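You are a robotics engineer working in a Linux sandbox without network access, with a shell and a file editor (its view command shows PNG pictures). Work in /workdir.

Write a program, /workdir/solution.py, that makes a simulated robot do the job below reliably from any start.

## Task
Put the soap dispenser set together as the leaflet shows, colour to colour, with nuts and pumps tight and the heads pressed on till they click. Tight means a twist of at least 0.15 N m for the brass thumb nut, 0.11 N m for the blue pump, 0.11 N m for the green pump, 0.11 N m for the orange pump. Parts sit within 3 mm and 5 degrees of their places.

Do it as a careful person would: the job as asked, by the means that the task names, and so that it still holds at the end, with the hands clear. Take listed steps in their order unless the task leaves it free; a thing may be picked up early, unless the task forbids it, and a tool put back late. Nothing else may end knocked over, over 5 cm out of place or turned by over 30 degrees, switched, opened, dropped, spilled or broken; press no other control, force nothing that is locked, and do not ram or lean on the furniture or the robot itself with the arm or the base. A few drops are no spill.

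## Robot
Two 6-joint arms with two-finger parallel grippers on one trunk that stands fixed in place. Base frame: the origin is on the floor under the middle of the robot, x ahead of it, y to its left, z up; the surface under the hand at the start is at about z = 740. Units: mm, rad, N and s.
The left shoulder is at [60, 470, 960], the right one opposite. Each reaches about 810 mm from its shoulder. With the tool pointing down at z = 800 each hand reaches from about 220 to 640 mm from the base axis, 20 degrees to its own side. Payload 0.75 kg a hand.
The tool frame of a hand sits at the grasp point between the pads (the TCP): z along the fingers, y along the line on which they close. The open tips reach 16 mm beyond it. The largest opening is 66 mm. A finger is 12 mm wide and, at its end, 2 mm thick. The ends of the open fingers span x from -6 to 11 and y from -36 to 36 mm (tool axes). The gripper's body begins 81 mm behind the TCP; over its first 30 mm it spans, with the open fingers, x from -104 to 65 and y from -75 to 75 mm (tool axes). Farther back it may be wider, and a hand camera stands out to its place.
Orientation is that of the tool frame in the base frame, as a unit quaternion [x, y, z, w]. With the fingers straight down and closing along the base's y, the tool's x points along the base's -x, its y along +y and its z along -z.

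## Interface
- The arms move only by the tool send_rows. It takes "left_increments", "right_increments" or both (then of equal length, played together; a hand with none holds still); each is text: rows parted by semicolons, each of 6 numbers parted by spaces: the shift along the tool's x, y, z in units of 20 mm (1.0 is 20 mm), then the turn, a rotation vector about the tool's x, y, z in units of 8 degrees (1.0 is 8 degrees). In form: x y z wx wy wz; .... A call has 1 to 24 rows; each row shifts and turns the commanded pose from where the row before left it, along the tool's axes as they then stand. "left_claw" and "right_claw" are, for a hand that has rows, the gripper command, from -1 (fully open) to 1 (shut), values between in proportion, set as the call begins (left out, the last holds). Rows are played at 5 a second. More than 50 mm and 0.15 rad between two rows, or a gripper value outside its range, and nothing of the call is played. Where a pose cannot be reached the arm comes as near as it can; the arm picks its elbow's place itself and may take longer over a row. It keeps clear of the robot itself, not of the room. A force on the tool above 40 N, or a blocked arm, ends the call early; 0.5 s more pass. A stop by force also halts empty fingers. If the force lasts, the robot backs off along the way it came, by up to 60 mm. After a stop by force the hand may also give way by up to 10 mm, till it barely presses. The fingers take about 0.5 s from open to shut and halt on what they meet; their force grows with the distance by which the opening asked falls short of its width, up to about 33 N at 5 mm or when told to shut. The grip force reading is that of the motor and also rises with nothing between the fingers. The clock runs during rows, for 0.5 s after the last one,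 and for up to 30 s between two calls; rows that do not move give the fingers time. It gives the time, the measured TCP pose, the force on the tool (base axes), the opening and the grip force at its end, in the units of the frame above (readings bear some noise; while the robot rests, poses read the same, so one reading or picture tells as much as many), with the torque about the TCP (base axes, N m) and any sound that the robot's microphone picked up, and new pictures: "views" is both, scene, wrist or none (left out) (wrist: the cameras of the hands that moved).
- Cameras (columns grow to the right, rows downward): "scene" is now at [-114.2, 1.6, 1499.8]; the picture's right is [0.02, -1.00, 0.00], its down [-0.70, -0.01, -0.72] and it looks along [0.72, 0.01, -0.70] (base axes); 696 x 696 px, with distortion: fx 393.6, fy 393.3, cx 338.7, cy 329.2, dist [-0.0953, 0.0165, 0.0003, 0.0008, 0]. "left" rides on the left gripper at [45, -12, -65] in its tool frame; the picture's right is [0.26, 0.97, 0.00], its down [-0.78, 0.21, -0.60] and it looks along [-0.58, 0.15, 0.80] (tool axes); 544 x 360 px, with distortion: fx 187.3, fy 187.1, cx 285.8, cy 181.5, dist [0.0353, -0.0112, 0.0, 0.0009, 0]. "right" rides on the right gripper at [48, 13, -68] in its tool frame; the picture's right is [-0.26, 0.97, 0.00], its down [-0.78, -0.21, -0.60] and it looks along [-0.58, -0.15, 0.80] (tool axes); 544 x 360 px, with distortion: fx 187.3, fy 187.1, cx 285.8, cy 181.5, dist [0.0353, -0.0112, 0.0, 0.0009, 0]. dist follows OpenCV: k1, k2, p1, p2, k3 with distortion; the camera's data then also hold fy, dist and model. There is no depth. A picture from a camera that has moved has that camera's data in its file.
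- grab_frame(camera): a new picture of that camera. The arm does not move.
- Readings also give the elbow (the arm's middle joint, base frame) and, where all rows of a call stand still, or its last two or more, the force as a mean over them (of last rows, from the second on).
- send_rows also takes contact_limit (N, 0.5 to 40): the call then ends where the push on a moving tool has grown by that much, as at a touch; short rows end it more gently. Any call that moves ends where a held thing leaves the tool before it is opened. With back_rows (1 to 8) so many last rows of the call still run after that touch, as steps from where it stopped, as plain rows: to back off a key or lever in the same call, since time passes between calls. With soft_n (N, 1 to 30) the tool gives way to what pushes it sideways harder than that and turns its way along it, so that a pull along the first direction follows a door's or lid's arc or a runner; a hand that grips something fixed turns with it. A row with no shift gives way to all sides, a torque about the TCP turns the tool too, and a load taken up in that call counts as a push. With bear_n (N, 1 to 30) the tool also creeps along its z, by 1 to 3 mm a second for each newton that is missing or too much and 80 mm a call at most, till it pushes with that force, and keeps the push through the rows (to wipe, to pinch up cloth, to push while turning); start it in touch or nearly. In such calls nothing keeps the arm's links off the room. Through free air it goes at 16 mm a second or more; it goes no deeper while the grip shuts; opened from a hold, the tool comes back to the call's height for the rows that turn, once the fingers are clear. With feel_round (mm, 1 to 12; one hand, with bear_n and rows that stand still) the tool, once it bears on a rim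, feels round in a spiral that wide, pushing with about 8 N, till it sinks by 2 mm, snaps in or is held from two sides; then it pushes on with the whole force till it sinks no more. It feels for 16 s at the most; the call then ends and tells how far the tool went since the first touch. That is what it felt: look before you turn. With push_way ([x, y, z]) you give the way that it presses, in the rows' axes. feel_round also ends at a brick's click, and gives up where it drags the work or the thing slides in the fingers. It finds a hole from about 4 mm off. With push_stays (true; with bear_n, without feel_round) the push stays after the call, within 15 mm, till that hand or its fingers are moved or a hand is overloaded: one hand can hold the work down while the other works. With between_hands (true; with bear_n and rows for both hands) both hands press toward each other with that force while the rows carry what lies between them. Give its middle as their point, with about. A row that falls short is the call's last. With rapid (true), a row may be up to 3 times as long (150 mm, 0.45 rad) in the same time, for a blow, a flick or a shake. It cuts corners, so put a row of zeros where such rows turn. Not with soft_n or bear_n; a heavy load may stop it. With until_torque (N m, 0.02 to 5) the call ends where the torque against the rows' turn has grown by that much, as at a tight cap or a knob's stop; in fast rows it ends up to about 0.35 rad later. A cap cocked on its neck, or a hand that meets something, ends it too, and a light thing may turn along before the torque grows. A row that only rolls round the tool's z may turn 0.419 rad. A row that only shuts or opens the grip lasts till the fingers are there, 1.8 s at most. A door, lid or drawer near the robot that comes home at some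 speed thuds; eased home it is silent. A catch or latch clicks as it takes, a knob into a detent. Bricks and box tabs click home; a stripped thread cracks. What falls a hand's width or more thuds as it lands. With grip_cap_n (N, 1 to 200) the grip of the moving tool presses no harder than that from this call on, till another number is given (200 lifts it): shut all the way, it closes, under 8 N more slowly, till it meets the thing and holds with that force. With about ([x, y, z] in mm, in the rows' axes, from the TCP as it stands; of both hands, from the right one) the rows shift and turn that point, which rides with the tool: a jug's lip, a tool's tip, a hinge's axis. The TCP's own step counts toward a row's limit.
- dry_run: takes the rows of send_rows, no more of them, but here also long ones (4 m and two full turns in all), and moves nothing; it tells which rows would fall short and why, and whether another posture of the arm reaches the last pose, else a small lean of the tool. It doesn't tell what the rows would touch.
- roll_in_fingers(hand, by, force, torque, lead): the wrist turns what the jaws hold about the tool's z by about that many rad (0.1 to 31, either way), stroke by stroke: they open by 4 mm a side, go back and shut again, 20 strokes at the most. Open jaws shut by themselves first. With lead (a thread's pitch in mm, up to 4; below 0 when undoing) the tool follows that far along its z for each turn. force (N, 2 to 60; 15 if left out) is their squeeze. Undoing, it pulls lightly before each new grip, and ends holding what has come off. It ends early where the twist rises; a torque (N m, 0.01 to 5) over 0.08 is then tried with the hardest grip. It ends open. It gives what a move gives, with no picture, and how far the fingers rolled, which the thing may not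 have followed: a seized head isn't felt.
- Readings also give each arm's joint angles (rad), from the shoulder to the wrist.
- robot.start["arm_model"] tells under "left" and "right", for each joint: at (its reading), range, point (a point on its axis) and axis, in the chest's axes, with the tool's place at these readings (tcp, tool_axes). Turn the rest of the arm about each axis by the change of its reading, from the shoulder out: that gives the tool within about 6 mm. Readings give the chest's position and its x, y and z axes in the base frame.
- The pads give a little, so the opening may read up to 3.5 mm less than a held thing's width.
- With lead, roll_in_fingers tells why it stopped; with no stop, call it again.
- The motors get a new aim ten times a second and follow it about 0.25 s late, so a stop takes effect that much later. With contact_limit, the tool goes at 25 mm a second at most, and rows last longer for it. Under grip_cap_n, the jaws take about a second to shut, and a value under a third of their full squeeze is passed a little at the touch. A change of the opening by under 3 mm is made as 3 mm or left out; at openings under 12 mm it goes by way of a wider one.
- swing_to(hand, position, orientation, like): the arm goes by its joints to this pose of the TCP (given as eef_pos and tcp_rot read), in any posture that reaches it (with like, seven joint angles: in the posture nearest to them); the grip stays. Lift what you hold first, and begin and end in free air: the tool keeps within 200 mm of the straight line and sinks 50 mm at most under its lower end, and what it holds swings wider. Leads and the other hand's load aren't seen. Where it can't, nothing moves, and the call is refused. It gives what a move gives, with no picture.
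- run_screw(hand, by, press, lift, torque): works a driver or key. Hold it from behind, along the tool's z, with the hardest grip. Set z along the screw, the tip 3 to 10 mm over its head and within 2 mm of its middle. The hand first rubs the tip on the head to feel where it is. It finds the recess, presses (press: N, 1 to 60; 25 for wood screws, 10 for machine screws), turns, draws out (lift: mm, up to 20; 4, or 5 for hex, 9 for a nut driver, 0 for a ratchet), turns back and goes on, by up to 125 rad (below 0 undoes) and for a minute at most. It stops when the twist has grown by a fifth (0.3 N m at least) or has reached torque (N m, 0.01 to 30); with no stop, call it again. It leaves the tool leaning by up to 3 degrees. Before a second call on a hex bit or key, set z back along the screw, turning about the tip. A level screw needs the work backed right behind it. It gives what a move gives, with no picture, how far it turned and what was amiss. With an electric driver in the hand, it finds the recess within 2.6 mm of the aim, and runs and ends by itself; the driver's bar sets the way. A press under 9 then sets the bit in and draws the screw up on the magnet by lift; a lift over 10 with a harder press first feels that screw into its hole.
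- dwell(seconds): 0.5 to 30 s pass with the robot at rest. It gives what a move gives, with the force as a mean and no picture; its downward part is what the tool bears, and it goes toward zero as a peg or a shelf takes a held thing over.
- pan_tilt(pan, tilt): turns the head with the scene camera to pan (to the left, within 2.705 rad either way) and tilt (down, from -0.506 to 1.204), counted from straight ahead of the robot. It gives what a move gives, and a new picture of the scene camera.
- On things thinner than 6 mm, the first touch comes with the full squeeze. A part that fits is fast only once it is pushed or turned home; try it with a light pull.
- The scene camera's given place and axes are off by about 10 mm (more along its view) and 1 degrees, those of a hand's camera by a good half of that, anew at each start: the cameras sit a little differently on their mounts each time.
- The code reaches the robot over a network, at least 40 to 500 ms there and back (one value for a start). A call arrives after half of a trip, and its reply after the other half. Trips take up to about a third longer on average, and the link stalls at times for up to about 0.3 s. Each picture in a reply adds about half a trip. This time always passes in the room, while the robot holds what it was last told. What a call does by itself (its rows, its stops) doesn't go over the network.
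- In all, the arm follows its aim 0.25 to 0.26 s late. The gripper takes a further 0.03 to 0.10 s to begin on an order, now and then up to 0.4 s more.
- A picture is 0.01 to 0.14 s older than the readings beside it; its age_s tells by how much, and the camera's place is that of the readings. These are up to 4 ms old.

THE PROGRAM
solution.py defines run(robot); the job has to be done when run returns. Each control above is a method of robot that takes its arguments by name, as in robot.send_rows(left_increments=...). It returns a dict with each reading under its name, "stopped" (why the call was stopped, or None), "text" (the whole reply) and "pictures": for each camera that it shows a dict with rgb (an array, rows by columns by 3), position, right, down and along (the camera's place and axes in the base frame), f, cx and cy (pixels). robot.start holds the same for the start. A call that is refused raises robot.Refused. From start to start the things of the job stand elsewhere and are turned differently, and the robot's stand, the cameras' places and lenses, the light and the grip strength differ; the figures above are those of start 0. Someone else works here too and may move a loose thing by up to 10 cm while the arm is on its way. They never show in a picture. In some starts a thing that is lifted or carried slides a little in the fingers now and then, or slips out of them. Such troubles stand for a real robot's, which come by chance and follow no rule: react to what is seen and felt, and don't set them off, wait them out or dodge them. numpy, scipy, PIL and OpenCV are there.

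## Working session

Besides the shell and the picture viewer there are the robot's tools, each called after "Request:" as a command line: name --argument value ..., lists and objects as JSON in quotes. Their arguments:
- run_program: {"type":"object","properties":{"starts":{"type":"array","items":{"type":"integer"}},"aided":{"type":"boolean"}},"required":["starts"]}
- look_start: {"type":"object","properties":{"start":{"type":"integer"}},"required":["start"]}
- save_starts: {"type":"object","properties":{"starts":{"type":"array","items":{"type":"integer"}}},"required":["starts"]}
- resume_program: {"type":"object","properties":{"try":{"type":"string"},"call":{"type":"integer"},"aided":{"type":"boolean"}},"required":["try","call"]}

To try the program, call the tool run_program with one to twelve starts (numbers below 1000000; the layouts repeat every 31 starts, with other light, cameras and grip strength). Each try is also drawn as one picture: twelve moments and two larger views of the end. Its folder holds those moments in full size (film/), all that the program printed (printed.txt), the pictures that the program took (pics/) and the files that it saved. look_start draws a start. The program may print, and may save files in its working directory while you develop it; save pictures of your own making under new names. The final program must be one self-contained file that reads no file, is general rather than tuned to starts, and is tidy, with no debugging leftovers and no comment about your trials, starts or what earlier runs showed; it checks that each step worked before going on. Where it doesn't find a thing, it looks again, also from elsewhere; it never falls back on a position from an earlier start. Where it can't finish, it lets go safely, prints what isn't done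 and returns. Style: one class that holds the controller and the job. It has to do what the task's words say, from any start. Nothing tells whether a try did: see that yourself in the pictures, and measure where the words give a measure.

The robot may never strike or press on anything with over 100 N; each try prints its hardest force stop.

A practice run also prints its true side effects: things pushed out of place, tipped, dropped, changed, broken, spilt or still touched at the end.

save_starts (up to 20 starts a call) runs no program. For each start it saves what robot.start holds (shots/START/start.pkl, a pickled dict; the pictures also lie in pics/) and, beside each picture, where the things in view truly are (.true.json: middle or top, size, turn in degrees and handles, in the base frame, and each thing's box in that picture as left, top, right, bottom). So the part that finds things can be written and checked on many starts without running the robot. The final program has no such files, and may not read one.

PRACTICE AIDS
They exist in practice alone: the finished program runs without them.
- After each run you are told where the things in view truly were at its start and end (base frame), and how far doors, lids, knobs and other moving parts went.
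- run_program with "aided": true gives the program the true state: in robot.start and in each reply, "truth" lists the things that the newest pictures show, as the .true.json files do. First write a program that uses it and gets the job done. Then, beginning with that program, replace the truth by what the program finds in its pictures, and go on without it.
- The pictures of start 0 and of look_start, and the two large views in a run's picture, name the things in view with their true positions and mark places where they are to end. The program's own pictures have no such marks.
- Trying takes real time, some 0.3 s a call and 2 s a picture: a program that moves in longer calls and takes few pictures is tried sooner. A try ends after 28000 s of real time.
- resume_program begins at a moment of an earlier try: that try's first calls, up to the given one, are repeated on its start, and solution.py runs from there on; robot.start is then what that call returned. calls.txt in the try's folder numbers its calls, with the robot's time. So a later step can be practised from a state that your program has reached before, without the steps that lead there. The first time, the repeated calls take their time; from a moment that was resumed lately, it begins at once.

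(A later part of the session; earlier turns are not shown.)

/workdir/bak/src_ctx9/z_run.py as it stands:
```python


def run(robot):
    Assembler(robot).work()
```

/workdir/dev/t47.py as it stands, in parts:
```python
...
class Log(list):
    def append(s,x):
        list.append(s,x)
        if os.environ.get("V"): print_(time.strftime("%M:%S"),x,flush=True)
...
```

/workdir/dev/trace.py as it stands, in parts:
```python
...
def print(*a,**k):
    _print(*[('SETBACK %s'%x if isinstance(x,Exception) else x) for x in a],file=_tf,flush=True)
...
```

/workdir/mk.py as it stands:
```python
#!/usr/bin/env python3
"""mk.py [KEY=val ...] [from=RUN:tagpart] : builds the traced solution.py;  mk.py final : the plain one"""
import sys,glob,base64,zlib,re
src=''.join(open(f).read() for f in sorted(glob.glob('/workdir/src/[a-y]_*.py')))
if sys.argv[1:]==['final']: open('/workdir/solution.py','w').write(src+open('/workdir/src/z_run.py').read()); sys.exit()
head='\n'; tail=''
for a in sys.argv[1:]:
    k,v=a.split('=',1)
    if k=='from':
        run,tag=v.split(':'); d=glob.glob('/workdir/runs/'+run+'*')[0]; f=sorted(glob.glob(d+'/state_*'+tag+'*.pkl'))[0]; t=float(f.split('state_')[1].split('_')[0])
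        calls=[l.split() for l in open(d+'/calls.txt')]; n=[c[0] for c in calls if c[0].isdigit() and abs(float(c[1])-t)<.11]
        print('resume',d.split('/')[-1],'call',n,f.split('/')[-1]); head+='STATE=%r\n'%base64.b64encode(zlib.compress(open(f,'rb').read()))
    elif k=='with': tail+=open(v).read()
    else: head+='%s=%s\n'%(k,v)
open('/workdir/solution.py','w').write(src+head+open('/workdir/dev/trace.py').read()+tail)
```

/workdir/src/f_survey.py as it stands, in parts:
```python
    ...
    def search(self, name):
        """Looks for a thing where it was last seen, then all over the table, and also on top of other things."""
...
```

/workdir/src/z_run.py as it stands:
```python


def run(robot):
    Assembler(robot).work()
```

```bash
cd /workdir && cat src/e_motion* src/f_survey*
```

```text
# --------------------------------------------------------------- the program

STIFFNESS = np.array([72.0, 230, 260, 80, 90, 10.4])
SAG = np.array([0, 3.0, 2.15, 8, 8, 0]) / 1000
FRICTION = np.array([2.3, 3.8, 3.3, 3, 3.3, 2.6]) / 1000
FRICTION_UNDER_LOAD = 0.0015
ROW_UNITS = np.r_[[20.0] * 3, [np.radians(8)] * 3]
BAR_WEIGHT, FULL_GRIP = 2.8, 200
NO_PUSH = np.zeros(6)
ORDER = ([f"{colour} bottle" for colour in COLOURS[::-1]] + ["neck bar", "left nut", "right nut"]
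         + [f"{colour} {kind}" for kind in ("pump", "head") for colour in COLOURS])

# Heights above its seat at which a part hovers, between which it is stirred, and at which it has surely entered.
Mouth = namedtuple("Mouth", "hover upper lower entered")
MOUTHS = {"bottle": Mouth(27, 15, 15, 8), "bar": Mouth(29, 21, 5, 6.5), "nut": Mouth(11, 5, 5, 3),
          "pump": Mouth(15, 5, 5, 5), "head": Mouth(8, 2, 2, 0.7)}
# Heights of a pump above its seat with the tube's tip over the neck, past its rim, past the bar's level and deep inside,
# each with the share of a trial's offset that is kept there.
TUBE_LEVELS = {116: 1, 101: 1, 78: 1, 50: 0.5, 26: 0}
# The offsets at which the tube is tried, across and along the fingers' closing line; it is least sure across it.
TUBE_TRIALS = ((0, 0), (8, 0), (-8, 0), (0, 7), (0, -7), (16, 0), (-16, 0), (9, 7), (-9, -7), (9, -7), (-9, 7), (24, 0), (-24, 0))
# How far apart a part is tried, and how it is stirred: the radius and rounds of a spiral, a turn,
# and the pushes (N) during it and after it.
Stir = namedtuple("Stir", "apart radius rounds turn push shove")
STIRS = {"bottle": Stir(2, 2.0, 1, 0.04, 0, 0), "bar": Stir(0.7, 4.0, 2, 0.035, 0, 0), "nut": Stir(1, 2.5, 2, 0, 2.5, 3),
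         "pump": Stir(1, 1.8, 1, 0, 0, 0), "head": Stir(1, 2.0, 1, 0, 2.5, 9)}
# Where a part enters by little, the top of its counterpart is felt first: how far aside, and how high above the seat.
RIMS = {"nut": (5.0, 6.0), "head": (6.0, 3.0)}
# A thread's travel and pitch, the grips (N) that run it down and tighten it, and the twist (N m) to reach.
THREADS = {"nut": Record(travel=6.5, pitch=1.0, light=12, firm=18, firmest=30, tight=0.2),
           "pump": Record(travel=4.4, pitch=3.0, light=9, firm=15, firmest=24, tight=0.15)}
SNUG, LONG_STROKE, SHORT_STROKE = 0.06, 3.3, 0.8
BOTTLE_PLAY = np.radians(5.5)
SNAP_TRAVEL, SNAP_FORCES, HOME_FORCE = 9.0, (25, 30, 35, 38), 20
# How far a fixture may be dragged out of the way at a time, and how far off it may be left.
DRAGS = {"pump holder": Record(distances=(20, 40, 70, 110, 160), leeway=30), "stand": Record(distances=(16, 28, 40), leeway=38)}
# Heights at which a part that has got away may have come to lie: on the stand's base, on a bottle, on the bar.
LEDGES = (TABLE + 30, TABLE + 70, TABLE + 113)
CREEP = 10.0
Setback = RuntimeError


class Assembler:
    """Holds the controller, what is known of the table, and the job."""

    def __init__(self, robot):
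        self.robot = robot
        self.reading = robot.start
        self.arms = {}
        for hand in HANDS:
            q = self.read_joints(hand)
            self.arms[hand] = Record(offset=np.zeros(6), mount=MOUNTS[hand], aim=q - SAG * gravity_torque(hand, q),
                                     goal=q, drag=np.zeros(6), push=np.zeros(6),
                                     held=None, grip=None, hold=None, sight=None, blocked=[])
        self.things, self.homes, self.area = {}, {}, None
        self.fitted, self.fast, self.done, self.lost = [], set(), set(), set()
        self.sunk, self.dragged, self.searched = dict.fromkeys(ORDER, 0.0), {}, set()
        self.trying, self.failed = None, []
        self.floor = TABLE + 125

    # ---- moving the arms

    def read_joints(self, hand):
        """The motors' angles, refined by the finer reading of the tool's place."""
        q = np.delete(np.array(self.reading[hand + "_joint angles"], float), 2)
        place = forward(hand, q)[:3, 3]
        J = jacobian(hand, q, place)[:3]
        return q + J.T @ np.linalg.solve(J @ J.T + 2e4 * np.eye(3), self.reading[hand + "_eef_pos"] - place)

    def joints(self, hand):
        return self.read_joints(hand) + self.arms[hand].offset

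    def tool(self, hand):
        return forward(hand, self.joints(hand))

    def target(self, hand):
        return forward(hand, self.arms[hand].goal)

    def gap(self, hand):
        return float(self.reading[hand + "_finger_gap"])

    def note(self, reply):
        if "time" in reply:
            self.reading = reply
        return reply

    def command_for(self, hand, q):
        """The motors' aim that brings the soft joints to q, against weight, friction and the wanted push."""
        arm = self.arms[hand]
        wrench = arm.push + np.r_[0, 0, BAR_WEIGHT * (arm.held == "neck bar"), 0, 0, 0]
        torque = jacobian(hand, q, apply(forward(hand, q), PAD)).T @ (wrench * [0.001, 0.001, 0.001, 1, 1, 1])
        load = gravity_torque(hand, q)
        friction = FRICTION + FRICTION_UNDER_LOAD * np.abs(load - torque)
        return q - arm.offset - SAG * load + arm.drag * friction + torque / STIFFNESS

    def note_stop(self, hand):
        """A stop leaves the motors aiming at about where the arm has got to; the next swing makes that exact."""
        arm = self.arms[hand]
        arm.goal, arm.drag, arm.push = self.joints(hand), np.zeros(6), np.zeros(6)
        arm.aim = self.command_for(hand, arm.goal)

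    def send(self, hand, aims, **options):
        """Plays a list of the motors' aims; a stop is a setback, unless it is the one on torque that was asked for."""
        arm = self.arms[hand]
        poses = [forward(hand, aim) for aim in [arm.aim] + aims]
        rows = []
        for before, after in zip(poses, poses[1:]):
            step = to_vector(inverse(before) @ after)
            parts = int(max(np.linalg.norm(step[:3]) / 48, np.linalg.norm(step[3:]) / 0.145)) + 1
            marks = [between(before, after, k / parts) for k in range(parts + 1)]
            rows += [to_vector(inverse(a) @ b) / ROW_UNITS for a, b in zip(marks, marks[1:])]
        arm.aim = aims[-1]
        for first in range(0, len(rows), 24):
            text = "; ".join(" ".join(f"{value:.5f}" for value in row) for row in rows[first:first + 24])
            reply = self.note(self.robot.send_rows(**{hand + "_increments": text}, **options))
            if reply["stopped"] or "out of reach" in reply["text"]:
                self.note_stop(hand)
                if "torque grew" in (reply["stopped"] or ""):
                    break
                raise Setback(f"the {hand} arm stopped: {reply['stopped'] or 'out of reach'}")
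        return reply

    def play(self, hand, path, push=None, **options):
        """Moves through joint angles; a push (N and N m, base axes) is given for each of them or for the last."""
        arm = self.arms[hand]
        pushes = arm.push if push is None else np.array(push, float)
        if pushes.ndim == 1:
            pushes = np.linspace(arm.push, pushes, len(path) + 1)[1:]
        aims = []
        for q, arm.push in zip(path, pushes):
            arm.drag = np.clip(arm.drag + (q - arm.goal) / 0.0012, -1, 1)
            arm.goal = q
            aims.append(self.command_for(hand, q))
        return self.send(hand, aims, **options)

    def follow(self, hand, poses, **options):
        path = joint_path(hand, poses, self.arms[hand].goal, JOINT_SPARE)
        if path is None:
            raise Setback(f"the {hand} arm can't follow its way")
        return self.play(hand, path, **options)

    def slide(self, hand, T, step=20.0, **options):
        """Moves the tool along a straight line."""
        return self.follow(hand, straight(self.target(hand), T, step), **options)

    def settle(self, hand):
        """Corrects what the soft joints fell short, by their readings; much of that means an obstacle."""
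        arm = self.arms[hand]
        extra = np.zeros(6)
        for count in range(4):
            miss = np.linalg.norm((apply(self.target(hand), PAD) - apply(self.tool(hand), PAD)) * [1, 1, 0.6])
            if miss < 1.2 or count == 3:
                break
            short = arm.goal - self.joints(hand)
            extra = (extra + 0.5 * np.clip(short, -0.008, 0.008)) * (arm.drag * np.sign(short) > 0.9)
            arm.drag = np.clip(short / 0.002, -1, 1)
            self.send(hand, [self.command_for(hand, arm.goal) + extra])
        if miss > 5:
            raise Setback(f"something is in the {hand} hand's way")

    def swing(self, hand, q):
        """Goes by the joints, in shorter swings if need be; this also sets the commanded pose anew."""
        arm = self.arms[hand]
        length = np.abs((q - arm.goal) * SWEEP).max()
        if length < 1:
            arm.drag = np.clip((q - self.joints(hand)) / 0.002, -1, 1)
            aim = self.command_for(hand, q)
            T = forward(hand, aim)
            try:
                reply = self.note(self.robot.swing_to(
                    hand=hand, position=T[:3, 3].tolist(), like=np.insert(aim, 2, 0).tolist(),
                    orientation=Rotation.from_matrix(T[:3, :3]).as_quat().tolist()))
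            except self.robot.Refused as refusal:
                if length < 0.08:
                    raise Setback(f"the {hand} arm can't swing: {refusal}") from None
            else:
                arm.aim, arm.goal = aim, q
                if reply["stopped"]:
                    self.note_stop(hand)
                    raise Setback(f"the {hand} arm stopped: {reply['stopped']}")
                return
        halfway = [arm.goal + share * (q - arm.goal) for share in (0.5, 0.35, 0.65)]
        self.swing(hand, max(halfway, key=lambda stop: min(abs(stop[4]), 0.3)))
        self.swing(hand, q)

    def set_gap(self, hand, gap, rows=2, **options):
        claw = float(np.clip(1 - 2 * gap / OPEN, -1, 1))
        return self.send(hand, [self.arms[hand].aim] * rows, **{hand + "_claw": claw}, **options)

    def look(self, hand):
        """A new view of a hand's camera, with the fingers blanked out."""
        arm = self.arms[hand]
        view = new_view(self.send(hand, [arm.aim], views="wrist")["pictures"][hand], arm.mount)
        paint(view.hidden, view, finger_ends(self.gap(hand)).pieces + finger_roots(self.gap(hand)), np.eye(4))
        view.hidden = cv2.dilate(view.hidden, np.ones((7, 7), np.uint8))
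        view.hand, view.joints = hand, self.read_joints(hand)
        view.T = camera_pose(view, arm.offset, arm.mount)
        if self.gap(hand) > OPEN - 3:
            arm.sight = Record(K=view.K, lens=view.lens, hidden=view.hidden)
        if arm.held:
            self.measure_grip(hand, view)
        return view

    def measure_grip(self, hand, view):
        """Finds the held part in the fingers, and blanks it out of the view."""
        arm, tool = self.arms[hand], self.tool(hand)
        thing, hold = self.things[arm.held], arm.hold
        if self.is_empty(hand):
            raise Setback(f"the {arm.held} isn't in the fingers")
        if arm.held not in ORDER:
            return
        fit = fit_grip(view, thing.shape, tool, hold.grip, hold.swell, self.obstacles())
        hold.unseen = 0 if fit.share > 0.3 else hold.unseen + 1
        if not hold.unseen:
            arm.grip = inverse(tool) @ fit.T
            if fit.slid or not hold.swell:
                hold.grip, hold.swell = arm.grip, (fit.swell, 0.4)
        thing.T = tool @ arm.grip
        covered = paint(np.zeros_like(view.hidden), view, thing.shape.pieces, thing.T)
        view.hidden = view.hidden | cv2.dilate(covered, np.ones((7, 7), np.uint8))

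    def is_empty(self, hand):
        return self.gap(hand) < max(self.arms[hand].hold.move.width - 8, 0.8)

    def obstacles(self, *left_out):
        """What stands on the table, but for what a hand holds and the names that are left out."""
        held = [arm.held for arm in self.arms.values()]
        return [thing for name, thing in self.things.items() if name not in held and name not in left_out]

    def balls(self, hand):
        """The hand with what it holds."""
        arm = self.arms[hand]
        balls = hand_balls(round(self.gap(hand)))
        return np.vstack([balls, carried(self.things[arm.held].shape, arm.grip)]) if arm.held else balls

    def withdraw(self, hand):
        """Draws the hand, with what it holds, out into the open; not in a direction in which that has just failed."""
        arm, T = self.arms[hand], self.target(hand)
        ways = [way for way in (ways_up(T) if arm.held else ways_back(T))
                if all(unit(way[-1]) @ tried < 0.97 for tried in arm.blocked)]
        way = next(filter(None, (way_out(hand, arm.goal, self.balls(hand), self.obstacles(), ways, tolerance)
                                 for tolerance in (1, 4, 10, 40))), None)
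        if way is None:
            arm.blocked = []
            return self.swing(hand, raised(hand, arm.goal, STANDOFF))
        arm.blocked.append(unit((way.stops[-1] - T)[:3, 3]))
        for stop in way.stops:
            self.slide(hand, stop, 10)
        arm.blocked = []

    def swing_clear(self, hand, q):
        """Swings to joint angles by a way that is free, if need be after drawing back."""
        for count in range(2):
            if count:
                self.withdraw(hand)
            way = route(hand, self.arms[hand].goal, q, self.balls(hand), self.obstacles(), self.floor)
            for stop in way or ():
                self.swing(hand, stop)
            if way:
                return
        raise Setback(f"the {hand} arm has no free way")

    def park(self, hand):
        if np.abs(self.arms[hand].goal - PARKED).max() > 0.1:
            self.swing_clear(hand, PARKED)

    def travel(self, hand, q):
        """Goes to joint angles, with the other arm out of the way."""
        self.park(OTHER[hand])
        self.swing_clear(hand, q)

    # ---- finding the stand, calibrating and surveying

    def find_stand(self):
        """Finds the stand roughly with the head's camera."""
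        for pan, tilt in ((0, 0.85), (0.3, 0.75), (-0.3, 0.75)):
            picture = self.note(self.robot.pan_tilt(pan=pan, tilt=tilt))["pictures"]["scene"]
            axes = np.array([picture[name] for name in ("right", "down", "along")]).T
            view = new_view(picture, pose(axes, picture["position"]), near=False)
            fit = find_plate([view], STAND, TABLE, *WORKSPACE)
            if fit.share > 0.4:
                self.things["stand"] = Record(shape=STAND, T=fit.T)
                self.things["leaflet"] = Record(shape=LEAFLET, T=find_leaflet([view], fit.T))
                return
        raise Setback("the stand is not to be seen")

    def view_stand(self, hand, count=10):
        """Views of the stand from postures that differ as much as they can, each with the stand's edges in it."""
        stand = self.things["stand"].T
        target = apply(stand, (0, -40 * MIRROR[hand], 30))
        poses = aimed_at(target, 215, range(-180, 180, 20), (5, 20, 35, 50), range(-180, 180, 45))
        q, cost = rate(hand, poses, hand_balls(OPEN), self.obstacles(), self.floor, least=25)
        q, poses = q[cost < 3], poses[cost < 3]
        marks = np.c_[q * [5, 3, 3, 0.8, 1.5, 0.7], 3 * poses[:, :2, 2]]
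        chosen = [np.argmax(np.linalg.norm(marks - marks.mean(0), axis=1))]
        while len(chosen) < count:
            chosen.append(np.argmax(np.linalg.norm(marks[:, None] - marks[chosen], axis=2).min(1)))
        views = []
        for view in self.tour(hand, q[chosen]):
            rough = max((fit_shape([view], STAND, lambda x: nudged(T, x), (12, 12, 12, 0.05, 0.05, 0.05), (9, 6, 4, 3, 2))
                         for T in plate_guesses([view], STAND, TABLE, stand[:2, 3], (70, 70))), key=lambda fit: fit.share)
            view.match = match_edges(view, STAND, rough.T, 2) if rough.share > 0.35 else None
            views.append(view)
        return views

    def tour(self, hand, stops):
        """Views from postures, the nearest one next; those that can't be got at are left out."""
        stops = list(stops)
        while stops:
            q = stops.pop(np.argmin([np.abs((q - self.arms[hand].goal) * SWEEP).sum() for q in stops]))
            try:
                self.travel(hand, q)
            except Setback:
                continue
            yield self.look(hand)

    def calibrate(self, views):
        """Fits both arms' joint offsets and camera mounts, and the stand's pose, to views of the stand."""
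        first = self.things["stand"].T
        fingers = {hand: match_fingers([view for view in views if view.hand == hand], MOUNTS[hand]) for hand in HANDS}

        def unpack(x):
            return ({hand: (x[at:at + 6], nudged(MOUNTS[hand], x[at + 6:at + 12])) for hand, at in zip(HANDS, (3, 15))},
                    nudged(first, np.r_[x[:2], 0, 0, 0, x[2]]))

        def gaps(x):
            arms, stand = unpack(x)
            return np.concatenate([edge_gaps(view.match, inverse(camera_pose(view, *arms[view.hand])) @ stand)
                                   for view in views if view.match]
                                  + [edge_gaps(fingers[hand], inverse(arms[hand][1])) for hand in HANDS])

        spread = np.r_[25, 25, 0.03, np.tile([0.018, 0.008, 0.008, 0.05, 0.03, 0.035, 6, 5, 6, 0.008, 0.008, 0.008], 2)]
        x = zero = np.zeros(len(spread))
        for tolerance, reach in ((30, 0), (8, 0), (3, 4), (1.5, 2), (1.0, 2), (0.8, 0)):
            x = robust_fit(gaps, x, zero, spread, tolerance)
            arms, stand = unpack(x)
            for view in views if reach else ():
                view.T = camera_pose(view, *arms[view.hand])
                view.match = match_edges(view, STAND, stand, reach)
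        for hand, arm in self.arms.items():
            arm.goal = arm.goal - arm.offset + arms[hand][0]
            arm.offset, arm.mount = arms[hand]
        leaflet = self.things["leaflet"]
        self.things["stand"].T, leaflet.T = stand, stand @ inverse(first) @ leaflet.T
        return min(fit_level([view for view in views if view.hand == hand], STAND, stand, reaches=(2,)).share
                   for hand in HANDS)

    def view_table(self, hand, cells, count, distances=(190, 230)):
        """Views that between them show points on the table from near by, from above and more than once."""
        sight = self.arms[hand].sight
        poses = []
        for spot in cells[np.linspace(0, len(cells) - 1, min(len(cells), 14)).astype(int)]:
            toward = np.degrees(np.arctan2(*(spot - SHOULDER[hand])[1::-1]))
            poses += [aimed_at(spot, distance, toward + np.array([0, 30, -30]), range(0, 61, 15),
                               (0, 60, -60, 120, -120, 160, -160)) for distance in distances]
        poses = np.vstack(poses)
        q, cost = rate(hand, poses, hand_balls(OPEN), self.obstacles(), self.floor, least=25)
        able = np.argsort(cost)[:min(np.isfinite(cost).sum(), 700)]
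        quality = np.zeros((len(able), len(cells)))
        tall = [thing for thing in self.obstacles() if thing.shape.high[2] > 100]
        for row, T in zip(quality, poses[able]):
            sight.T = T @ self.arms[hand].mount
            rays = sight.T[:3, 3] - cells
            distance = np.linalg.norm(rays, axis=1)
            shown = in_sight(sight, project(sight, cells), 20) & (rays @ sight.T[:3, 2] < 0)
            shown[shown] = unobstructed(sight, cells[shown], tall, 8)
            row[:] = shown * np.clip(2 - distance / 280, 0, 1) * np.minimum(1.2 * rays[:, 2] / distance, 1)
        need, stops = np.ones(len(cells)), []
        for _ in range(min(count, len(able))):
            best = np.argmax(quality @ need / (1 + 0.04 * cost[able]))
            stops.append(q[able[best]])
            need *= 1 - 0.65 * quality[best]
            quality[np.linalg.norm(poses[able, :3, 3] - poses[able[best], :3, 3], axis=1) < 30] *= 0.5
        return list(self.tour(hand, stops))

    def view_area(self, centre, reach, count):
        """Views of a stretch of the table, each empty hand taking its own side."""
        cells = level_grid(centre, reach, TABLE + 12, 40).reshape(-1, 3)
        views = []
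        for hand in [hand for hand in HANDS if not self.arms[hand].held]:
            side = cells if self.arms[OTHER[hand]].held else cells[MIRROR[hand] * cells[:, 1] < 30]
            if len(side) > len(cells) / 4:
                self.set_gap(hand, OPEN)
                views += self.view_table(hand, side, count)
        return views

    def place(self, name, T):
        """Notes where a thing is; what is fitted to the stand goes with it."""
        motion = T @ inverse(self.things[name].T)
        self.things[name].T = T
        for other in self.fitted if name == "stand" else ():
            self.things[other].T = motion @ self.things[other].T

    def locate(self, name, views, centre, reach, floors=(None,)):
        """Finds a thing in views of a stretch of the table, a part also on floors above it; False if it doesn't show."""
        shape, others = SHAPES[name], self.obstacles(name, *self.lost)
        if shape.kind in RESTING and shape is not BAR:
            fit = max(filter(None, (find_part(views, shape, others, centre, reach, floor) for floor in floors)),
                      key=lambda fit: fit.score, default=None)
            found = fit is not None and fit.score > (0.4 if floors[0] else 0.3)
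        else:
            heights = (TABLE + REST.high[2], TABLE) if shape is BAR else (TABLE,)
            fit = max((find_plate(views, shape, height, centre, reach, others) for height in heights),
                      key=lambda fit: fit.share)
            found = fit.share > (0.55 if shape is BAR else 0.35)
        if found:
            self.things.setdefault(name, Record(shape=shape, T=fit.T))
            self.place(name, fit.T)
        return found

    def is_on_seat(self, name, views):
        """Whether a part that was last seen by its seat is there still, seated or perched on the mouth."""
        if name not in ORDER or not self.homes or self.support_of(name) not in ["stand"] + self.fitted:
            return False
        thing, seat = self.things[name], self.seat_of(name)
        if np.linalg.norm((thing.T - seat)[:2, 3]) > 40:
            return False
        last, views = thing.T, best_views(views, apply(seat, thing.shape.middle), 4)
        turn = heading(inverse(seat) @ last) if thing.shape.kind == "head" else 0
        thing.T = seat @ pose(rot_z(turn), -self.sunk[name] * UP)
        if views and self.sits(name, views):
            self.fitted += [name] * (name not in self.fitted)
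            thing.T = self.upright(name)
            return True
        thing.T = last
        if name in self.fitted:
            self.fitted.remove(name)
            self.fast.discard(name)
            self.done.discard(name)
        return bool(views) and self.refit(name, views, (5, 5, 8, 0.15, 0.15, 0.15), 0.55).seen

    def search(self, name):
        """Looks for a thing where it was last seen, then all over the table, and also on top of other things."""
        areas = [(*WORKSPACE, 11), (WORKSPACE[0], np.add(WORKSPACE[1], 40), 14)]
        if name in self.things:
            thing = self.things[name]
            areas.insert(0, (apply(thing.T, thing.shape.middle)[:2], (130, 130), 5))
        views = []
        self.floor = TABLE + SHAPES[name].high[2]
        for centre, reach, count in areas:
            views += self.view_area(centre, reach, count)
            if views and (self.is_on_seat(name, views) or self.locate(name, views, centre, reach)
                          or (count > 5 and self.locate(name, views, centre, reach, LEDGES))):
                self.lost.discard(name)
                self.searched.add(name)
                self.floor = TABLE
                return
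        raise Setback(f"the {name} is not to be found")

    def survey(self):
        """Calibrates the arms and finds all things on the table."""
        for hand in HANDS:
            self.set_gap(hand, OPEN)
            self.park(hand)
        self.find_stand()
        views = []
        for hand in HANDS:
            views += self.view_stand(hand)
        if self.calibrate(views) < 0.4:
            raise Setback("the arms and the stand don't agree")
        views += self.view_area(*WORKSPACE, 11)
        self.things["leaflet"].T = find_leaflet(views, self.things["stand"].T)
        missing = [name for name in list(SHAPES)[1:] if not self.locate(name, views, *WORKSPACE)]
        toppled = [name for name, thing in self.things.items() if lean(thing.T) > 45 and thing.shape.kind != "pump"]
        for name in missing + toppled:
            self.search(name)
        self.things["rest"] = Record(shape=REST, T=shifted(self.things["neck bar"].T, -REST.high[2] * UP))
        self.things["left nut"], self.things["right nut"] = sorted(
            (self.things["left nut"], self.things["right nut"]), key=lambda nut: -nut.T[1, 3])
        self.homes = {name: thing.T for name, thing in self.things.items()}
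        self.area = ConvexHull([apply(thing.T, thing.shape.middle)[:2] for thing in self.obstacles("leaflet")]).equations
        self.floor = TABLE
```

```bash
cd /workdir && cat dev/trace.py && cat dev/w.sh dev/s.sh && ls runs | tail -20
```

```text
import sys, pickle, time, traceback, base64, zlib
np.set_printoptions(suppress=True,linewidth=200,precision=1)
_print=print; _tf=open('trace.txt','w')
def print(*a,**k):
    _print(*[('SETBACK %s'%x if isinstance(x,Exception) else x) for x in a],file=_tf,flush=True)
STATE=globals().get('STATE'); STOP=globals().get('STOP'); TRIES=globals().get('TRIES',1); SHOTS=globals().get('SHOTS',())
SHN={id(v):k for k,v in {**SHAPES,'leaflet':LEAFLET,'rest':REST}.items()}
SHI={**SHAPES,'leaflet':LEAFLET,'rest':REST}
LOG=[]; CTX=['']; FITS=[]
def tname(n):
    c,k=(n.split()+[''])[:2]
    return {'bottle':c+' dispenser bottle','nut':'brass thumb nut','head':c+' pump head'}.get(k,{'stand':'dispenser stand','rest':'bar rest'}.get(n,n))
def wrapfit(f,tag):
    def g(views,shape,*a,**k):
        fit=f(views,shape,*a,**k)
        if CTX[0]: FITS.append((tag,fit.share,fit.swell))
        if CTX[0] and ('all' in SHOTS or shape.kind in SHOTS or (fit.share<.4 and CTX[0]!='near')):
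            v=views if tag=='grip' else views[-1]; c=Record(**vars(v)); c.layers={}; c.match=None; c.rgb=v.rgb.clip(0,255).round().astype('uint8')
            LOG.append(dict(tag=tag,ctx=CTX[0],view=c,shape=SHN.get(id(shape),'stand'),T=fit.T,share=fit.share,args=[x for x in a if isinstance(x,np.ndarray)],time=CTX[1]))
        return fit
    return g
fit_grip=wrapfit(fit_grip,'grip'); _fit_part=fit_part
class Stop(Exception): pass
class Dev(Assembler):
    def __init__(s,robot):
        super().__init__(robot); s.truth=[]; s.t0=time.time(); s.depth=0; s.calls=0
        if STATE:
            d=pickle.loads(zlib.decompress(base64.b64decode(STATE)))
            for t in d['things'].values(): t.shape=SHI[t.shape]
            vars(s).update(d)
            for t in s.things.values(): t.T[:3,:3]=Rotation.from_matrix(t.T[:3,:3]).as_matrix()
    def p(s,*a): print('%4.0f'%s.reading['time'],' '*s.depth+str(a[0]),*a[1:],flush=True)
    def note(s,r):
        if r.get('truth'): s.truth=r['truth']
        if 'time' in r:
            ex=[l for l in r['text'].split('\n') if ('leant' in l or 'heard' in l or 'touch' in l)]
            if ex: print('     !',*ex)
            if r.get('stopped') and 'torque grew' not in r['stopped']: print('     ! %.0f STOP'%r['time'],sys._getframe(1).f_code.co_name,r['stopped'][:90],*[np.round(r[h+'_eef_pos']) for h in HANDS])
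        return super().note(r)
    def true(s,name,near=None):
        c=[t for t in s.truth if t['name']==tname(name)]
        if not c: return None
        near=s.things[name].T[:3,3] if near is None else near
        return min(c,key=lambda t:np.linalg.norm(np.array(t['centre'])-near))
    def err(s,name):
        t=s.true(name)
        if t is None: return '?'
        th=s.things[name]; sh=STAND if th.shape.kind=='stand' else th.shape
        return '%s l%.0f/%s'%(apply(th.T,(sh.low+sh.high)/2)-t['centre'],lean(th.T),t['tilt'])
    def rel(s,name):
        t,st=s.true(name),s.true('stand')
        if t is None or st is None: return '?'
        R=rot_z(np.radians(st['yaw']+90)); return '%s yaw %s tilt %s stand %s %s'%(R.T@(np.array(t['centre'])-st['centre'])+[0,-SEATS[name][0],63],t['yaw']-st['yaw'],t['tilt'],st['centre'][:2],st['yaw'])
    def checkpoint(s,tag):
        d={k:v for k,v in vars(s).items() if k not in('robot','reading','truth','t0','depth','calls')}
        d['things']={k:Record(**{**vars(t),'shape':SHN[id(t.shape)]}) for k,t in s.things.items()}
        pickle.dump(d,open('state_%07.1f_%s.pkl'%(s.reading['time'],tag.replace(' ','_')),'wb'))
    def measure_grip(s,hand,view):
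        CTX[:]=['grip',s.reading['time']]; a=s.arms[hand]; g=a.grip; n=a.held; FITS.append(('',0,0))
        try: super().measure_grip(hand,view)
        finally:
            CTX[0]=''; d=to_vector(pose(None,-PAD)@a.grip@inverse(g)@pose(None,PAD))
            s.p('grip %.2f/%.1f gap %.1f'%(*FITS[-1][1:],s.gap(hand)),'d',d[:3],np.degrees(d[3:]).round(),'err',s.err(n))
    def refit(s,name,views,*a,**k):
        global fit_part
        CTX[:]=['near' if name!=getattr(s,'subject','') and name!='stand' else 'refit',s.reading['time']]; fit_part=wrapfit(_fit_part,'part'); T=s.things[name].T
        try: ok=super().refit(name,views,*a,**k)
        finally: CTX[0]=''; fit_part=_fit_part
        if not getattr(s,'quiet',0) or not ok.seen: s.p('refit',name,'%.2f/%.1f'%FITS[-1][1:],'d',s.things[name].T[:3,3]-T[:3,3],'err',s.err(name))
        return ok
    def peck(s,hand,goal,*a):
        super().peck(hand,goal,*a); n=s.arms[hand].held
        s.p('peck',(s.tool(hand)@s.arms[hand].grip)[:3,3]-s.seat_of(n)[:3,3])
    def off_seat(s,hand):
        r=super().off_seat(hand)
        if sys._getframe(1).f_code.co_name=='lower_tube': s.p('tube',r,'aim',((s.target(hand)-s.seated(hand))@s.arms[hand].grip)[:3,3],'F',np.array(s.reading[hand+'_wrist_force']))
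        return r
    def swing_round(s,hand,axis,angle,*a,**o):
        r=super().swing_round(hand,axis,angle,*a,**o)
        if 'until_torque' in o and (s.reading['stopped'] or o['until_torque']>SNUG) or not s.quiet or 0: s.p('turn %.0f/%.0f %s gap %.1f/%.0f'%(np.degrees(r),np.degrees(angle),o.get('until_torque',''),s.gap(hand),s.reading[hand+'_finger_force']),s.rel(s.subject),(s.true(s.subject.split()[0]+' bottle') or {}).get('yaw',''))
        return r
    def attempt(s,step,*a):
        tag=step.__name__+' '+(a[0] if a and isinstance(a[0],str) else '')
        if s.things and not (s.fitted and 'keep' in tag) and not (a and a[0] in s.done): s.checkpoint(tag)
        if STOP and STOP in tag and 'keep' not in tag: raise Stop
        if TRIES==1: return step(*a)
        return super().attempt(step,*a)
    def search(s,name):
        try: super().search(name)
        except Setback as e:
            s.nf=getattr(s,'nf',0)+('to be found' in str(e))
            if s.nf>1: print(e); raise Stop
            raise
        s.p('found',name,s.err(name))
    def recover(s,*a):
        s.checkpoint('recover'); super().recover(*a)
    def survey(s):
        if not s.homes: super().survey()
    def keep_in_reach(s,name):
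        if not s.fitted: super().keep_in_reach(name)
    def fit(s,name):
        if name not in s.done: super().fit(name); s.p('DONE',name,s.rel(name),'bottle',(s.true(name.split()[0]+' bottle') or {}).get('yaw',''),'real %.0f'%(time.time()-s.t0))
def mv(m): return '%s c%.0f w%d tilt%.0f e%.2f%s'%(m.hand,m.cost,getattr(m,'width',0),180-lean(forward(m.hand,m.q)),m.q[2],' turn%.0f'%np.degrees(m.angle) if hasattr(m,'angle') else '')
def traced(name):
    f=getattr(Dev,name)
    def g(s,*a,**k):
        s.p(name.upper(),*[x if isinstance(x,(str,int)) else mv(x) for x in a if isinstance(x,(str,int)) or hasattr(x,'cost')]); s.depth+=1
        if a and isinstance(a[0],str) and a[0] in s.things: s.subject=a[0]
        q=getattr(s,'quiet',0); s.quiet=name=='tighten'
        try: return f(s,*a,**k)
        finally: s.depth-=1; s.quiet=q
    g.__name__=name; setattr(Dev,name,g)
for n in ('peek','reach_for','seat','lower_tube','lay_down','tighten','press_on','face_front','search','make_way','recover','leave','press','drag','put_back','rake'):
    if hasattr(Dev,n): traced(n)
def run(robot):
    x=Dev(robot)
    try: x.work()
    except Stop: pass
    except Exception: print(''.join(traceback.format_exc().splitlines(True)[-9:]))
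    finally:
        _print(len(x.done),'done; real %.0f'%(time.time()-x.t0)); x.checkpoint('end'); pickle.dump(LOG[-150:],open('log.pkl','wb'))
#!/bin/bash
# w.sh RUN_START t0 t1 [width]
awk -v a=$2 -v b=$3 '/^ *[0-9]+ /{t=$1} t>=a && t<=b' /workdir/runs/$1*/trace.txt | cut -c1-${4:-140}
#!/bin/bash
# s.sh RUN.. : setbacks and endings
for r in "$@"; do for d in /workdir/runs/${r}_*; do echo "== $(basename $d) done $(grep -c ' DONE' $d/trace.txt) last $(grep -E '^ *[0-9]+ ' $d/trace.txt | tail -1 | awk '{print $1}')"
awk '/^ *[0-9]+ /{t=$1} /^ *[0-9]+ +(REACH_FOR|SEAT|LAY_DOWN|TIGHTEN|PRESS_ON|DRAG|SEARCH|LEAVE)/{c=$2" "$3" "$4} /SETBACK|Error|^ +! /{print "  ",t,c,"|",substr($0,1,130)}' $d/trace.txt | grep -v 'heard: snap' | head -${N:-8}; done; done
067_start168
067_start173
067_start175
067_start176
067_start178
067_start186
068_start176
069_start10
069_start14
069_start26
070_start10
070_start14
071_start157
071_start158
071_start161
071_start164
071_start169
071_start170
071_start171
071_start172
```

```bash
cd /workdir && ./mk.py final && python dev/lint.py solution.py; cat dev/lint.py; ./mk.py TRIES=6
```

```text
undefined []
unused ['run', '_', '__init__']
self calls missing set()
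long [353, 1995, 2381, 2383] lines 2523
import ast,sys,builtins
src=open(sys.argv[1]).read(); t=ast.parse(src)
defined=set(dir(builtins)); used={}
for n in ast.walk(t):
    if isinstance(n,(ast.FunctionDef,ast.ClassDef)): defined.add(n.name)
    elif isinstance(n,ast.arg): defined.add(n.arg)
    elif isinstance(n,ast.alias): defined.add(n.asname or n.name)
    elif isinstance(n,ast.ExceptHandler) and n.name: defined.add(n.name)
    elif isinstance(n,ast.Name):
        if isinstance(n.ctx,ast.Store): defined.add(n.id)
        else: used[n.id]=n.lineno
    elif isinstance(n,ast.Attribute): used['.'+n.attr]=n.lineno
print('undefined',[k for k in used if k[0]!='.' and k not in defined])
print('unused',[k for k in defined-set(dir(builtins)) if k not in used and '.'+k not in used])
meths={n.name for n in ast.walk(t) if isinstance(n,ast.FunctionDef)}
print('self calls missing',{n.func.attr for n in ast.walk(t) if isinstance(n,ast.Call) and isinstance(n.func,ast.Attribute) and getattr(n.func.value,'id','')=='self' and n.func.attr not in meths})
print('long',[i+1 for i,l in enumerate(src.split('\n')) if len(l)>130], 'lines',src.count('\n'))
```

```bash
cd /workdir && awk '/FACE_FRONT blue/{f=1} f' runs/071_start171/trace.txt | head -60 | cut -c1-170
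```

```text
2325 FACE_FRONT blue head
2325  REACH_FOR blue head left c6 w26 tilt40 e0.73 turn101
2334   refit stand 0.76/-0.2 d [ 1.7 -1.6  0. ] err [ 5.1 -6.  -0.3] l0/0
2334   refit blue head 0.68/-0.5 d [-0.7 -1.4  0.7] err [ 7.2 -6.9  0.6] l0/0
2337   refit stand 0.80/-0.1 d [-0.1  0.3  0.4] err [ 5.  -5.8  0.1] l0/0
2337   refit blue head 0.73/-0.3 d [-0.2 -0.5 -0.8] err [ 7.  -7.3  0.3] l0/0
2343  grip 0.60/-0.1 gap 24.4 d [-0.1 -0.1 -0.2] [-0. -0. -0.] err [ 7.2 -6.5 -0.5] l0/0
2347  turn 101/101  gap 24.4/34 [-11.7  -2.8 155. ] yaw 10.0 tilt 1 stand [484.0, -98.0] -96.0 90.0
2348  grip 0.69/-0.2 gap 24.4 d [-0.6 -0.6  1.1] [-1.  2.  3.] err [ 7.8 -7.  -0.4] l2/0
2348  refit stand 0.61/0.2 d [ 2.  -0.7 -0.4] err [ 6.9 -6.8 -0.4] l0/0
2348  PRESS left 20
2355  turn 6/6  gap 24.4/33 [ -7.7  -2.4 157. ] yaw 16.0 tilt 1 stand [484.0, -98.0] -96.0 90.0
2356  grip 0.67/-0.2 gap 24.4 d [-0.   0.2  0. ] [ 0. -0. -0.] err [10.8 -8.2  0.7] l2/1
2356  refit stand 0.59/0.5 d [ 0.2 -0.9  1.1] err [ 6.9 -7.3  0.8] l0/0
2359  turn -18/-18  gap 24.4/33 [-13.5   5.1 154. ] yaw -2.0 tilt 3 stand [484.0, -98.0] -96.0 85.0
2360  grip 0.51/-0.2 gap 24.4 d [-0.4 -0.3 -0.1] [-0. -0.  0.] err [ 7.9 -6.1 -0.1] l3/3
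2360  refit stand 0.10/0.5 d [-2.6  3.4 -1.1] err [ 4.3 -3.9 -0.4] l0/0
2365  turn 3/3  gap 24.4/33 [-11.2   2.3 154. ] yaw 1.0 tilt 3 stand [484.0, -98.0] -96.0 89.0
2366  grip 0.56/-0.3 gap 24.4 d [-0. -0.  0.] [-0. -0.  0.] err [ 7.6 -6.7 -0.1] l2/3
2366  refit stand 0.56/-0.5 d [ 0.5 -0.2  0.4] err [ 4.8 -4.2 -0. ] l0/0
2369  LEAVE left blue head
2373   refit stand 0.48/-0.2 d [ 0.8 -0.8 -1. ] err [ 5.5 -5.  -1. ] l0/0
2373   refit blue head 0.70/-0.2 d [ 0.6 -0.2 -0.8] err [ 8.1 -5.7 -1.3] l1/3
2373 DONE blue head [-11.    0.3 153. ] yaw 1.0 tilt 3 stand [484.0, -98.0] -96.0 bottle 89.0 real 2876
2373 REACH_FOR green head right c3 w26 tilt20 e2.64
2386  refit green head 0.77/-0.4 d [-0.1 -0.2 -0.4] err [-0.  -2.9  1.2] l0/0
2389  refit green head 0.87/-0.4 d [ 0.5 -0.8 -0.7] err [ 0.4 -3.8  0.5] l1/0
2389  refit peg board 0.76/-1.4 d [-0.2 -0.3 -0.8] err [ 0.5 -4.   0.7] l0/0
2394 grip 0.71/0.2 gap 24.4 d [-0.1 -0.3  0.3] [1. 0. 0.] err [ 1.  -3.3  0.3] l1/0
2398 grip 0.89/0.3 gap 24.4 d [-0.  -0.   0.2] [-0.  0.  0.] err [ 0.2 -3.3  0.2] l1/0
2398 SEAT green head right c1 w26 tilt21 e1.14
2405  grip 0.81/0.3 gap 24.4 d [ 0.  -0.1  0.1] [ 0. -0.  0.] err [ 5.5 -5.2 -0.7] l0/1
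2405  refit stand 0.52/-0.5 d [-0.8  0.2  1.1] err [ 4.8 -4.7  0.1] l0/0
2405  refit green pump 0.80/-0.2 d [ 0.9 -3.7 -1.3] err [ 4.9 -5.7 -1.4] l0/0
2408  grip 0.73/0.2 gap 24.4 d [ 0.   0.1 -0.2] [-0. -0. -0.] err [ 5.1 -4.7 -0.2] l0/1
2408  refit stand 0.54/-0.6 d [-0.3  0.1  0.2] err [ 4.6 -4.6  0.3] l0/0
2408  refit green pump 0.85/-0.0 d [ 0.3 -0.2 -1.1] err [ 5.  -5.8 -2.4] l0/0
2411  peck [0.8 5.5 1.8]
2415  peck [-0.4 -0.5 -1.2]
2416 PRESS_ON green head
2416  PRESS right 25
     ! heard: snap
2423  LEAVE right green head
2428   refit stand 0.59/-0.4 d [-0.2 -0.  -0.2] err [ 4.4 -4.7  0. ] l0/0
2428   refit green head 0.66/-0.7 d [ 2.3  0.7 -0.2] err [ 5.4 -4.9 -0.9] l1/1
2428 FACE_FRONT green head
2428  REACH_FOR green head right c2 w26 tilt20 e1.16 turn-12
2432   refit stand 0.54/-0.5 d [ 0.4 -0.   0.2] err [ 4.8 -4.8  0.2] l0/0
2432   refit green head 0.66/-0.5 d [ 0.3 -0.3 -0.7] err [ 5.9 -5.2 -1.3] l0/1
2434   refit stand 0.57/-0.6 d [-0.3 -0.1  0. ] err [ 4.6 -4.9  0.2] l0/0
2434   refit green head 0.71/-0.6 d [-0.2  0.2  0.3] err [ 5.8 -5.2 -0.9] l0/1
2440  grip 0.62/-0.5 gap 24.4 d [-0.5 -0.5  0. ] [ 0. -0.  0.] err [ 5.2 -5.8 -0.8] l0/0
2441  turn -12/-12  gap 24.4/33 [-10.3   1.9 154. ] yaw -10.0 tilt 1 stand [484.0, -98.0] -96.0 78.0
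2442  grip 0.62/-0.4 gap 24.4 d [-0.1 -0.   0.1] [ 0. -0. -0.] err [ 5.1 -5.9 -0.6] l0/1
2442  refit stand 0.54/-0.9 d [ 0.1 -0.4  0.3] err [ 4.7 -5.1  0.5] l0/0
2442  PRESS right 20
2448  turn -4/-4  gap 24.4/33 [-10.4   2.9 154. ] yaw -13.0 tilt 0 stand [484.0, -98.0] -96.0 78.0
2449  grip 0.62/-0.5 gap 24.4 d [-0. -0.  0.] [-0. -0.  0.] err [ 5.1 -5.9 -0.5] l0/0
2449  refit stand 0.54/-0.8 d [ 0.1  0.4 -0.5] err [ 4.8 -4.7  0. ] l0/0
2452  turn 18/18  gap 24.4/33 [-10.9  -1.1 154. ] yaw 4.0 tilt 0 stand [484.0, -98.0] -96.0 90.0
```

```bash
cd /workdir && for d in runs/06[1357]_* runs/071_*; do echo -n "$(basename $d): "; grep -E 'DONE .* head' $d/trace.txt | awk '{for(i=1;i<=NF;i++){if($i=="yaw")y=$(i+1); if($i=="tilt")t=$(i+1); if($i=="bottle")b=$(i+1); if($i=="bottle")s=$(i-1)}; printf "[h %s t %s b %s] ", y,t,(b-s+360+45)%90-45} END{print ""}'; done
```

```text
061_start103: [h 0.0 t 1 b -2] [h 0.0 t 0 b 1] [h 0.0 t 1 b -1] 
061_start104: 
061_start105: [h 0.0 t 2 b 1] [h 0.0 t 1 b -1] [h -1.0 t 1 b -2] 
061_start117: [h 0.0 t 0 b -1] [h 0.0 t 1 b 0] [h 1.0 t 0 b -1] 
061_start118: [h 0.0 t 1 b 0] [h 0.0 t 2 b -1] [h -3.0 t 1 b -1] 
061_start121: [h 0.0 t 1 b -2] [h -1.0 t 1 b -1] [h -1.0 t 1 b 0] 
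061_start122: [h 2.0 t 0 b 2] [h 2.0 t 1 b 1] [h 2.0 t 0 b 2] 
061_start123: [h 2.0 t 0 b 0] [h 0.0 t 1 b 0] [h 1.0 t 0 b -3] 
063_start124: [h 1.0 t 1 b 0] [h 1.0 t 1 b -1] [h 0.0 t 1 b -1] 
063_start128: 
063_start132: 
063_start135: [h -1.0 t 1 b 0] [h 1.0 t 1 b 1] [h -1.0 t 1 b 1] 
063_start136: [h 0.0 t 0 b 0] [h 1.0 t 3 b -4] [h 2.0 t 1 b 1] 
063_start137: [h -1.0 t 1 b -1] [h 0.0 t 1 b -1] [h -1.0 t 1 b -1] 
063_start152: [h 1.0 t 0 b 0] [h 1.0 t 1 b 1] [h -1.0 t 0 b 0] 
063_start153: 
065_start155: 
065_start156: [h -1.0 t 1 b 5] [h 1.0 t 1 b 1] [h 1.0 t 1 b 1] 
065_start159: [h 0.0 t 1 b 0] [h 1.0 t 1 b 1] [h -1.0 t 0 b 0] 
065_start163: [h 2.0 t 3 b 2] [h 1.0 t 1 b 2] [h 3.0 t 0 b 0] 
065_start166: [h 1.0 t 0 b 1] [h 1.0 t 0 b 0] [h 0.0 t 0 b 2] 
065_start167: [h 0.0 t 1 b 0] [h 0.0 t 2 b 1] [h 0.0 t 2 b 0] 
065_start183: [h 1.0 t 1 b -1] [h -2.0 t 1 b 0] [h 0.0 t 0 b 1] 
065_start184: [h 0.0 t 3 b 1] [h 0.0 t 1 b 0] [h 0.0 t 1 b 0] 
067_start160: [h -1.0 t 2 b -1] [h 0.0 t 0 b -2] [h -1.0 t 1 b -2] 
067_start162: [h 1.0 t 1 b 1] [h 0.0 t 1 b -1] [h -2.0 t 1 b -1] 
067_start168: [h 0.0 t 2 b -1] [h 1.0 t 1 b 1] [h -2.0 t 1 b 0] 
067_start173: [h -1.0 t 1 b 1] [h -1.0 t 2 b -2] [h -1.0 t 0 b 1] 
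067_start175: [h -1.0 t 1 b -2] [h 1.0 t 0 b 0] [h -1.0 t 2 b -2] 
067_start176: [h 0.0 t 1 b 0] 
067_start178: [h 1.0 t 1 b 1] [h 0.0 t 0 b -1] [h 0.0 t 1 b -1] 
067_start186: [h 1.0 t 1 b -2] [h -3.0 t 1 b 1] [h -1.0 t 1 b -1] 
071_start157: [h -1.0 t 1 b -3] [h 2.0 t 0 b 1] [h 0.0 t 2 b 2] 
071_start158: [h 0.0 t 0 b 0] [h -1.0 t 0 b -2] [h -1.0 t 1 b 1] 
071_start161: [h 0.0 t 1 b -1] [h 2.0 t 0 b -1] [h 1.0 t 1 b 3] 
071_start164: [h 0.0 t 1 b -2] [h 1.0 t 0 b -2] [h 0.0 t 1 b -2] 
071_start169: [h -2.0 t 1 b -2] [h 0.0 t 1 b 1] [h 0.0 t 2 b 2] 
071_start170: [h 0.0 t 1 b 0] [h 1.0 t 0 b 1] [h 0.0 t 1 b 2] 
071_start171: [h 1.0 t 3 b 5] [h 0.0 t 1 b 2] [h 0.0 t 1 b 1] 
071_start172: [h 1.0 t 1 b 2] [h 0.0 t 1 b -1] [h 2.0 t 0 b 2] 
```

```bash
cd /workdir && cat > dev/t52.py <<'E'
import glob,re,numpy as np
rows=[]
for d in sorted(glob.glob('runs/06[1357]_*')+glob.glob('runs/071_*')):
    L=open(d+'/trace.txt').read().split('\n'); ff=False
    for l in L:
        if 'FACE_FRONT' in l: ff=True
        if ff and 'REACH_FOR' in l:
            m=re.search(r'(left|right) c(\d+) w\d+ tilt(\d+) e([\d.]+) turn(-?\d+)',l); turns=[]
        if ff and ' turn ' in l:
            v=re.search(r'\[([^\]]*)\] yaw (\S+) tilt (\d+) stand \[.*\] (\S+) (\S+)',l)
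            if v: turns.append((np.array(v[1].split(),float),float(v[2]),int(v[3]),(float(v[5])-float(v[4])+405)%90-45))
        if ff and 'DONE' in l:
            ff=False
            try:
                sh=max(np.linalg.norm(a[0][:2]-b[0][:2]) for a,b in zip(turns[1:],turns[2:]))
                rows.append((d[5:],m[1],int(m[2]),int(m[3]),float(m[4]),int(m[5]),round(sh,1),[t[3] for t in turns],turns[-1][2]))
            except Exception as e: pass
rows.sort(key=lambda r:-abs(r[7][-1]))
for r in rows[:14]: print(*r)
a=np.array([[r[2],r[3],r[4],abs(r[5]),r[6],abs(r[7][-1]),r[8]] for r in rows])
print(len(a)); print(np.corrcoef(a.T)[5:].round(2))
for lo,hi in((0,2),(3,3),(4,5),(6,20)):
    s=(a[:,0]>=lo)&(a[:,0]<=hi); print(lo,hi,s.sum(),a[s,5].mean().round(1),a[s,5].max(),a[s,4].mean().round(1))
for lo,hi in((0,.8),(.8,1),(1,1.3),(1.3,3)):
    s=(a[:,2]>=lo)&(a[:,2]<hi); print('e',lo,hi,s.sum(),a[s,5].mean().round(1),a[s,5].max(),a[s,4].mean().round(1))
E
python dev/t52.py
```

```text
065_start156 left 2 0 1.29 11 2.3 [6.0, 4.0, 1.0, 5.0] 1
071_start171 left 6 40 0.73 101 9.5 [6.0, 6.0, 1.0, 5.0] 3
063_start136 left 3 0 0.97 -130 2.9 [-6.0, -4.0, -2.0, -4.0] 3
061_start122 left 3 0 0.77 -77 3.2 [-5.0, 5.0, 6.0, 3.0] 0
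061_start123 right 2 0 1.09 -11 2.2 [-5.0, -2.0, 1.0, -3.0] 1
071_start157 left 2 0 1.1 131 2.0 [5.0, 5.0, -6.0, -3.0] 1
071_start161 right 2 20 1.22 -16 3.1 [-6.0, -3.0, 6.0, 3.0] 1
071_start164 left 2 0 1.3 131 2.8 [5.0, 5.0, -7.0, -3.0] 1
061_start103 left 3 20 1.19 100 2.0 [5.0, 3.0, -6.0, -2.0] 1
061_start105 left 3 30 1.15 13 3.7 [6.0, 0.0, -6.0, -2.0] 1
061_start121 left 3 20 0.96 131 2.0 [6.0, 3.0, -6.0, -2.0] 2
061_start122 right 2 10 1.07 -12 1.4 [-5.0, -1.0, 6.0, 2.0] 0
063_start124 right 5 40 0.96 31 3.2 [5.0, -1.0, -6.0, -2.0] 2
065_start166 right 2 20 1.07 -102 4.0 [-5.0, -2.0, 6.0, 2.0] 1
103
[[-0.04 -0.19 -0.    0.24  0.24  1.    0.28]
 [ 0.19  0.11 -0.25  0.08  0.17  0.28  1.  ]]
0 2 42 1.3 5.0 3.0
3 3 26 1.3 4.0 3.1
4 5 25 1.0 2.0 3.3
6 20 10 1.3 5.0 3.8
e 0 0.8 13 1.5 5.0 3.4
e 0.8 1 13 1.3 4.0 3.3
e 1 1.3 67 1.1 5.0 3.2
e 1.3 3 10 1.3 3.0 2.8
```

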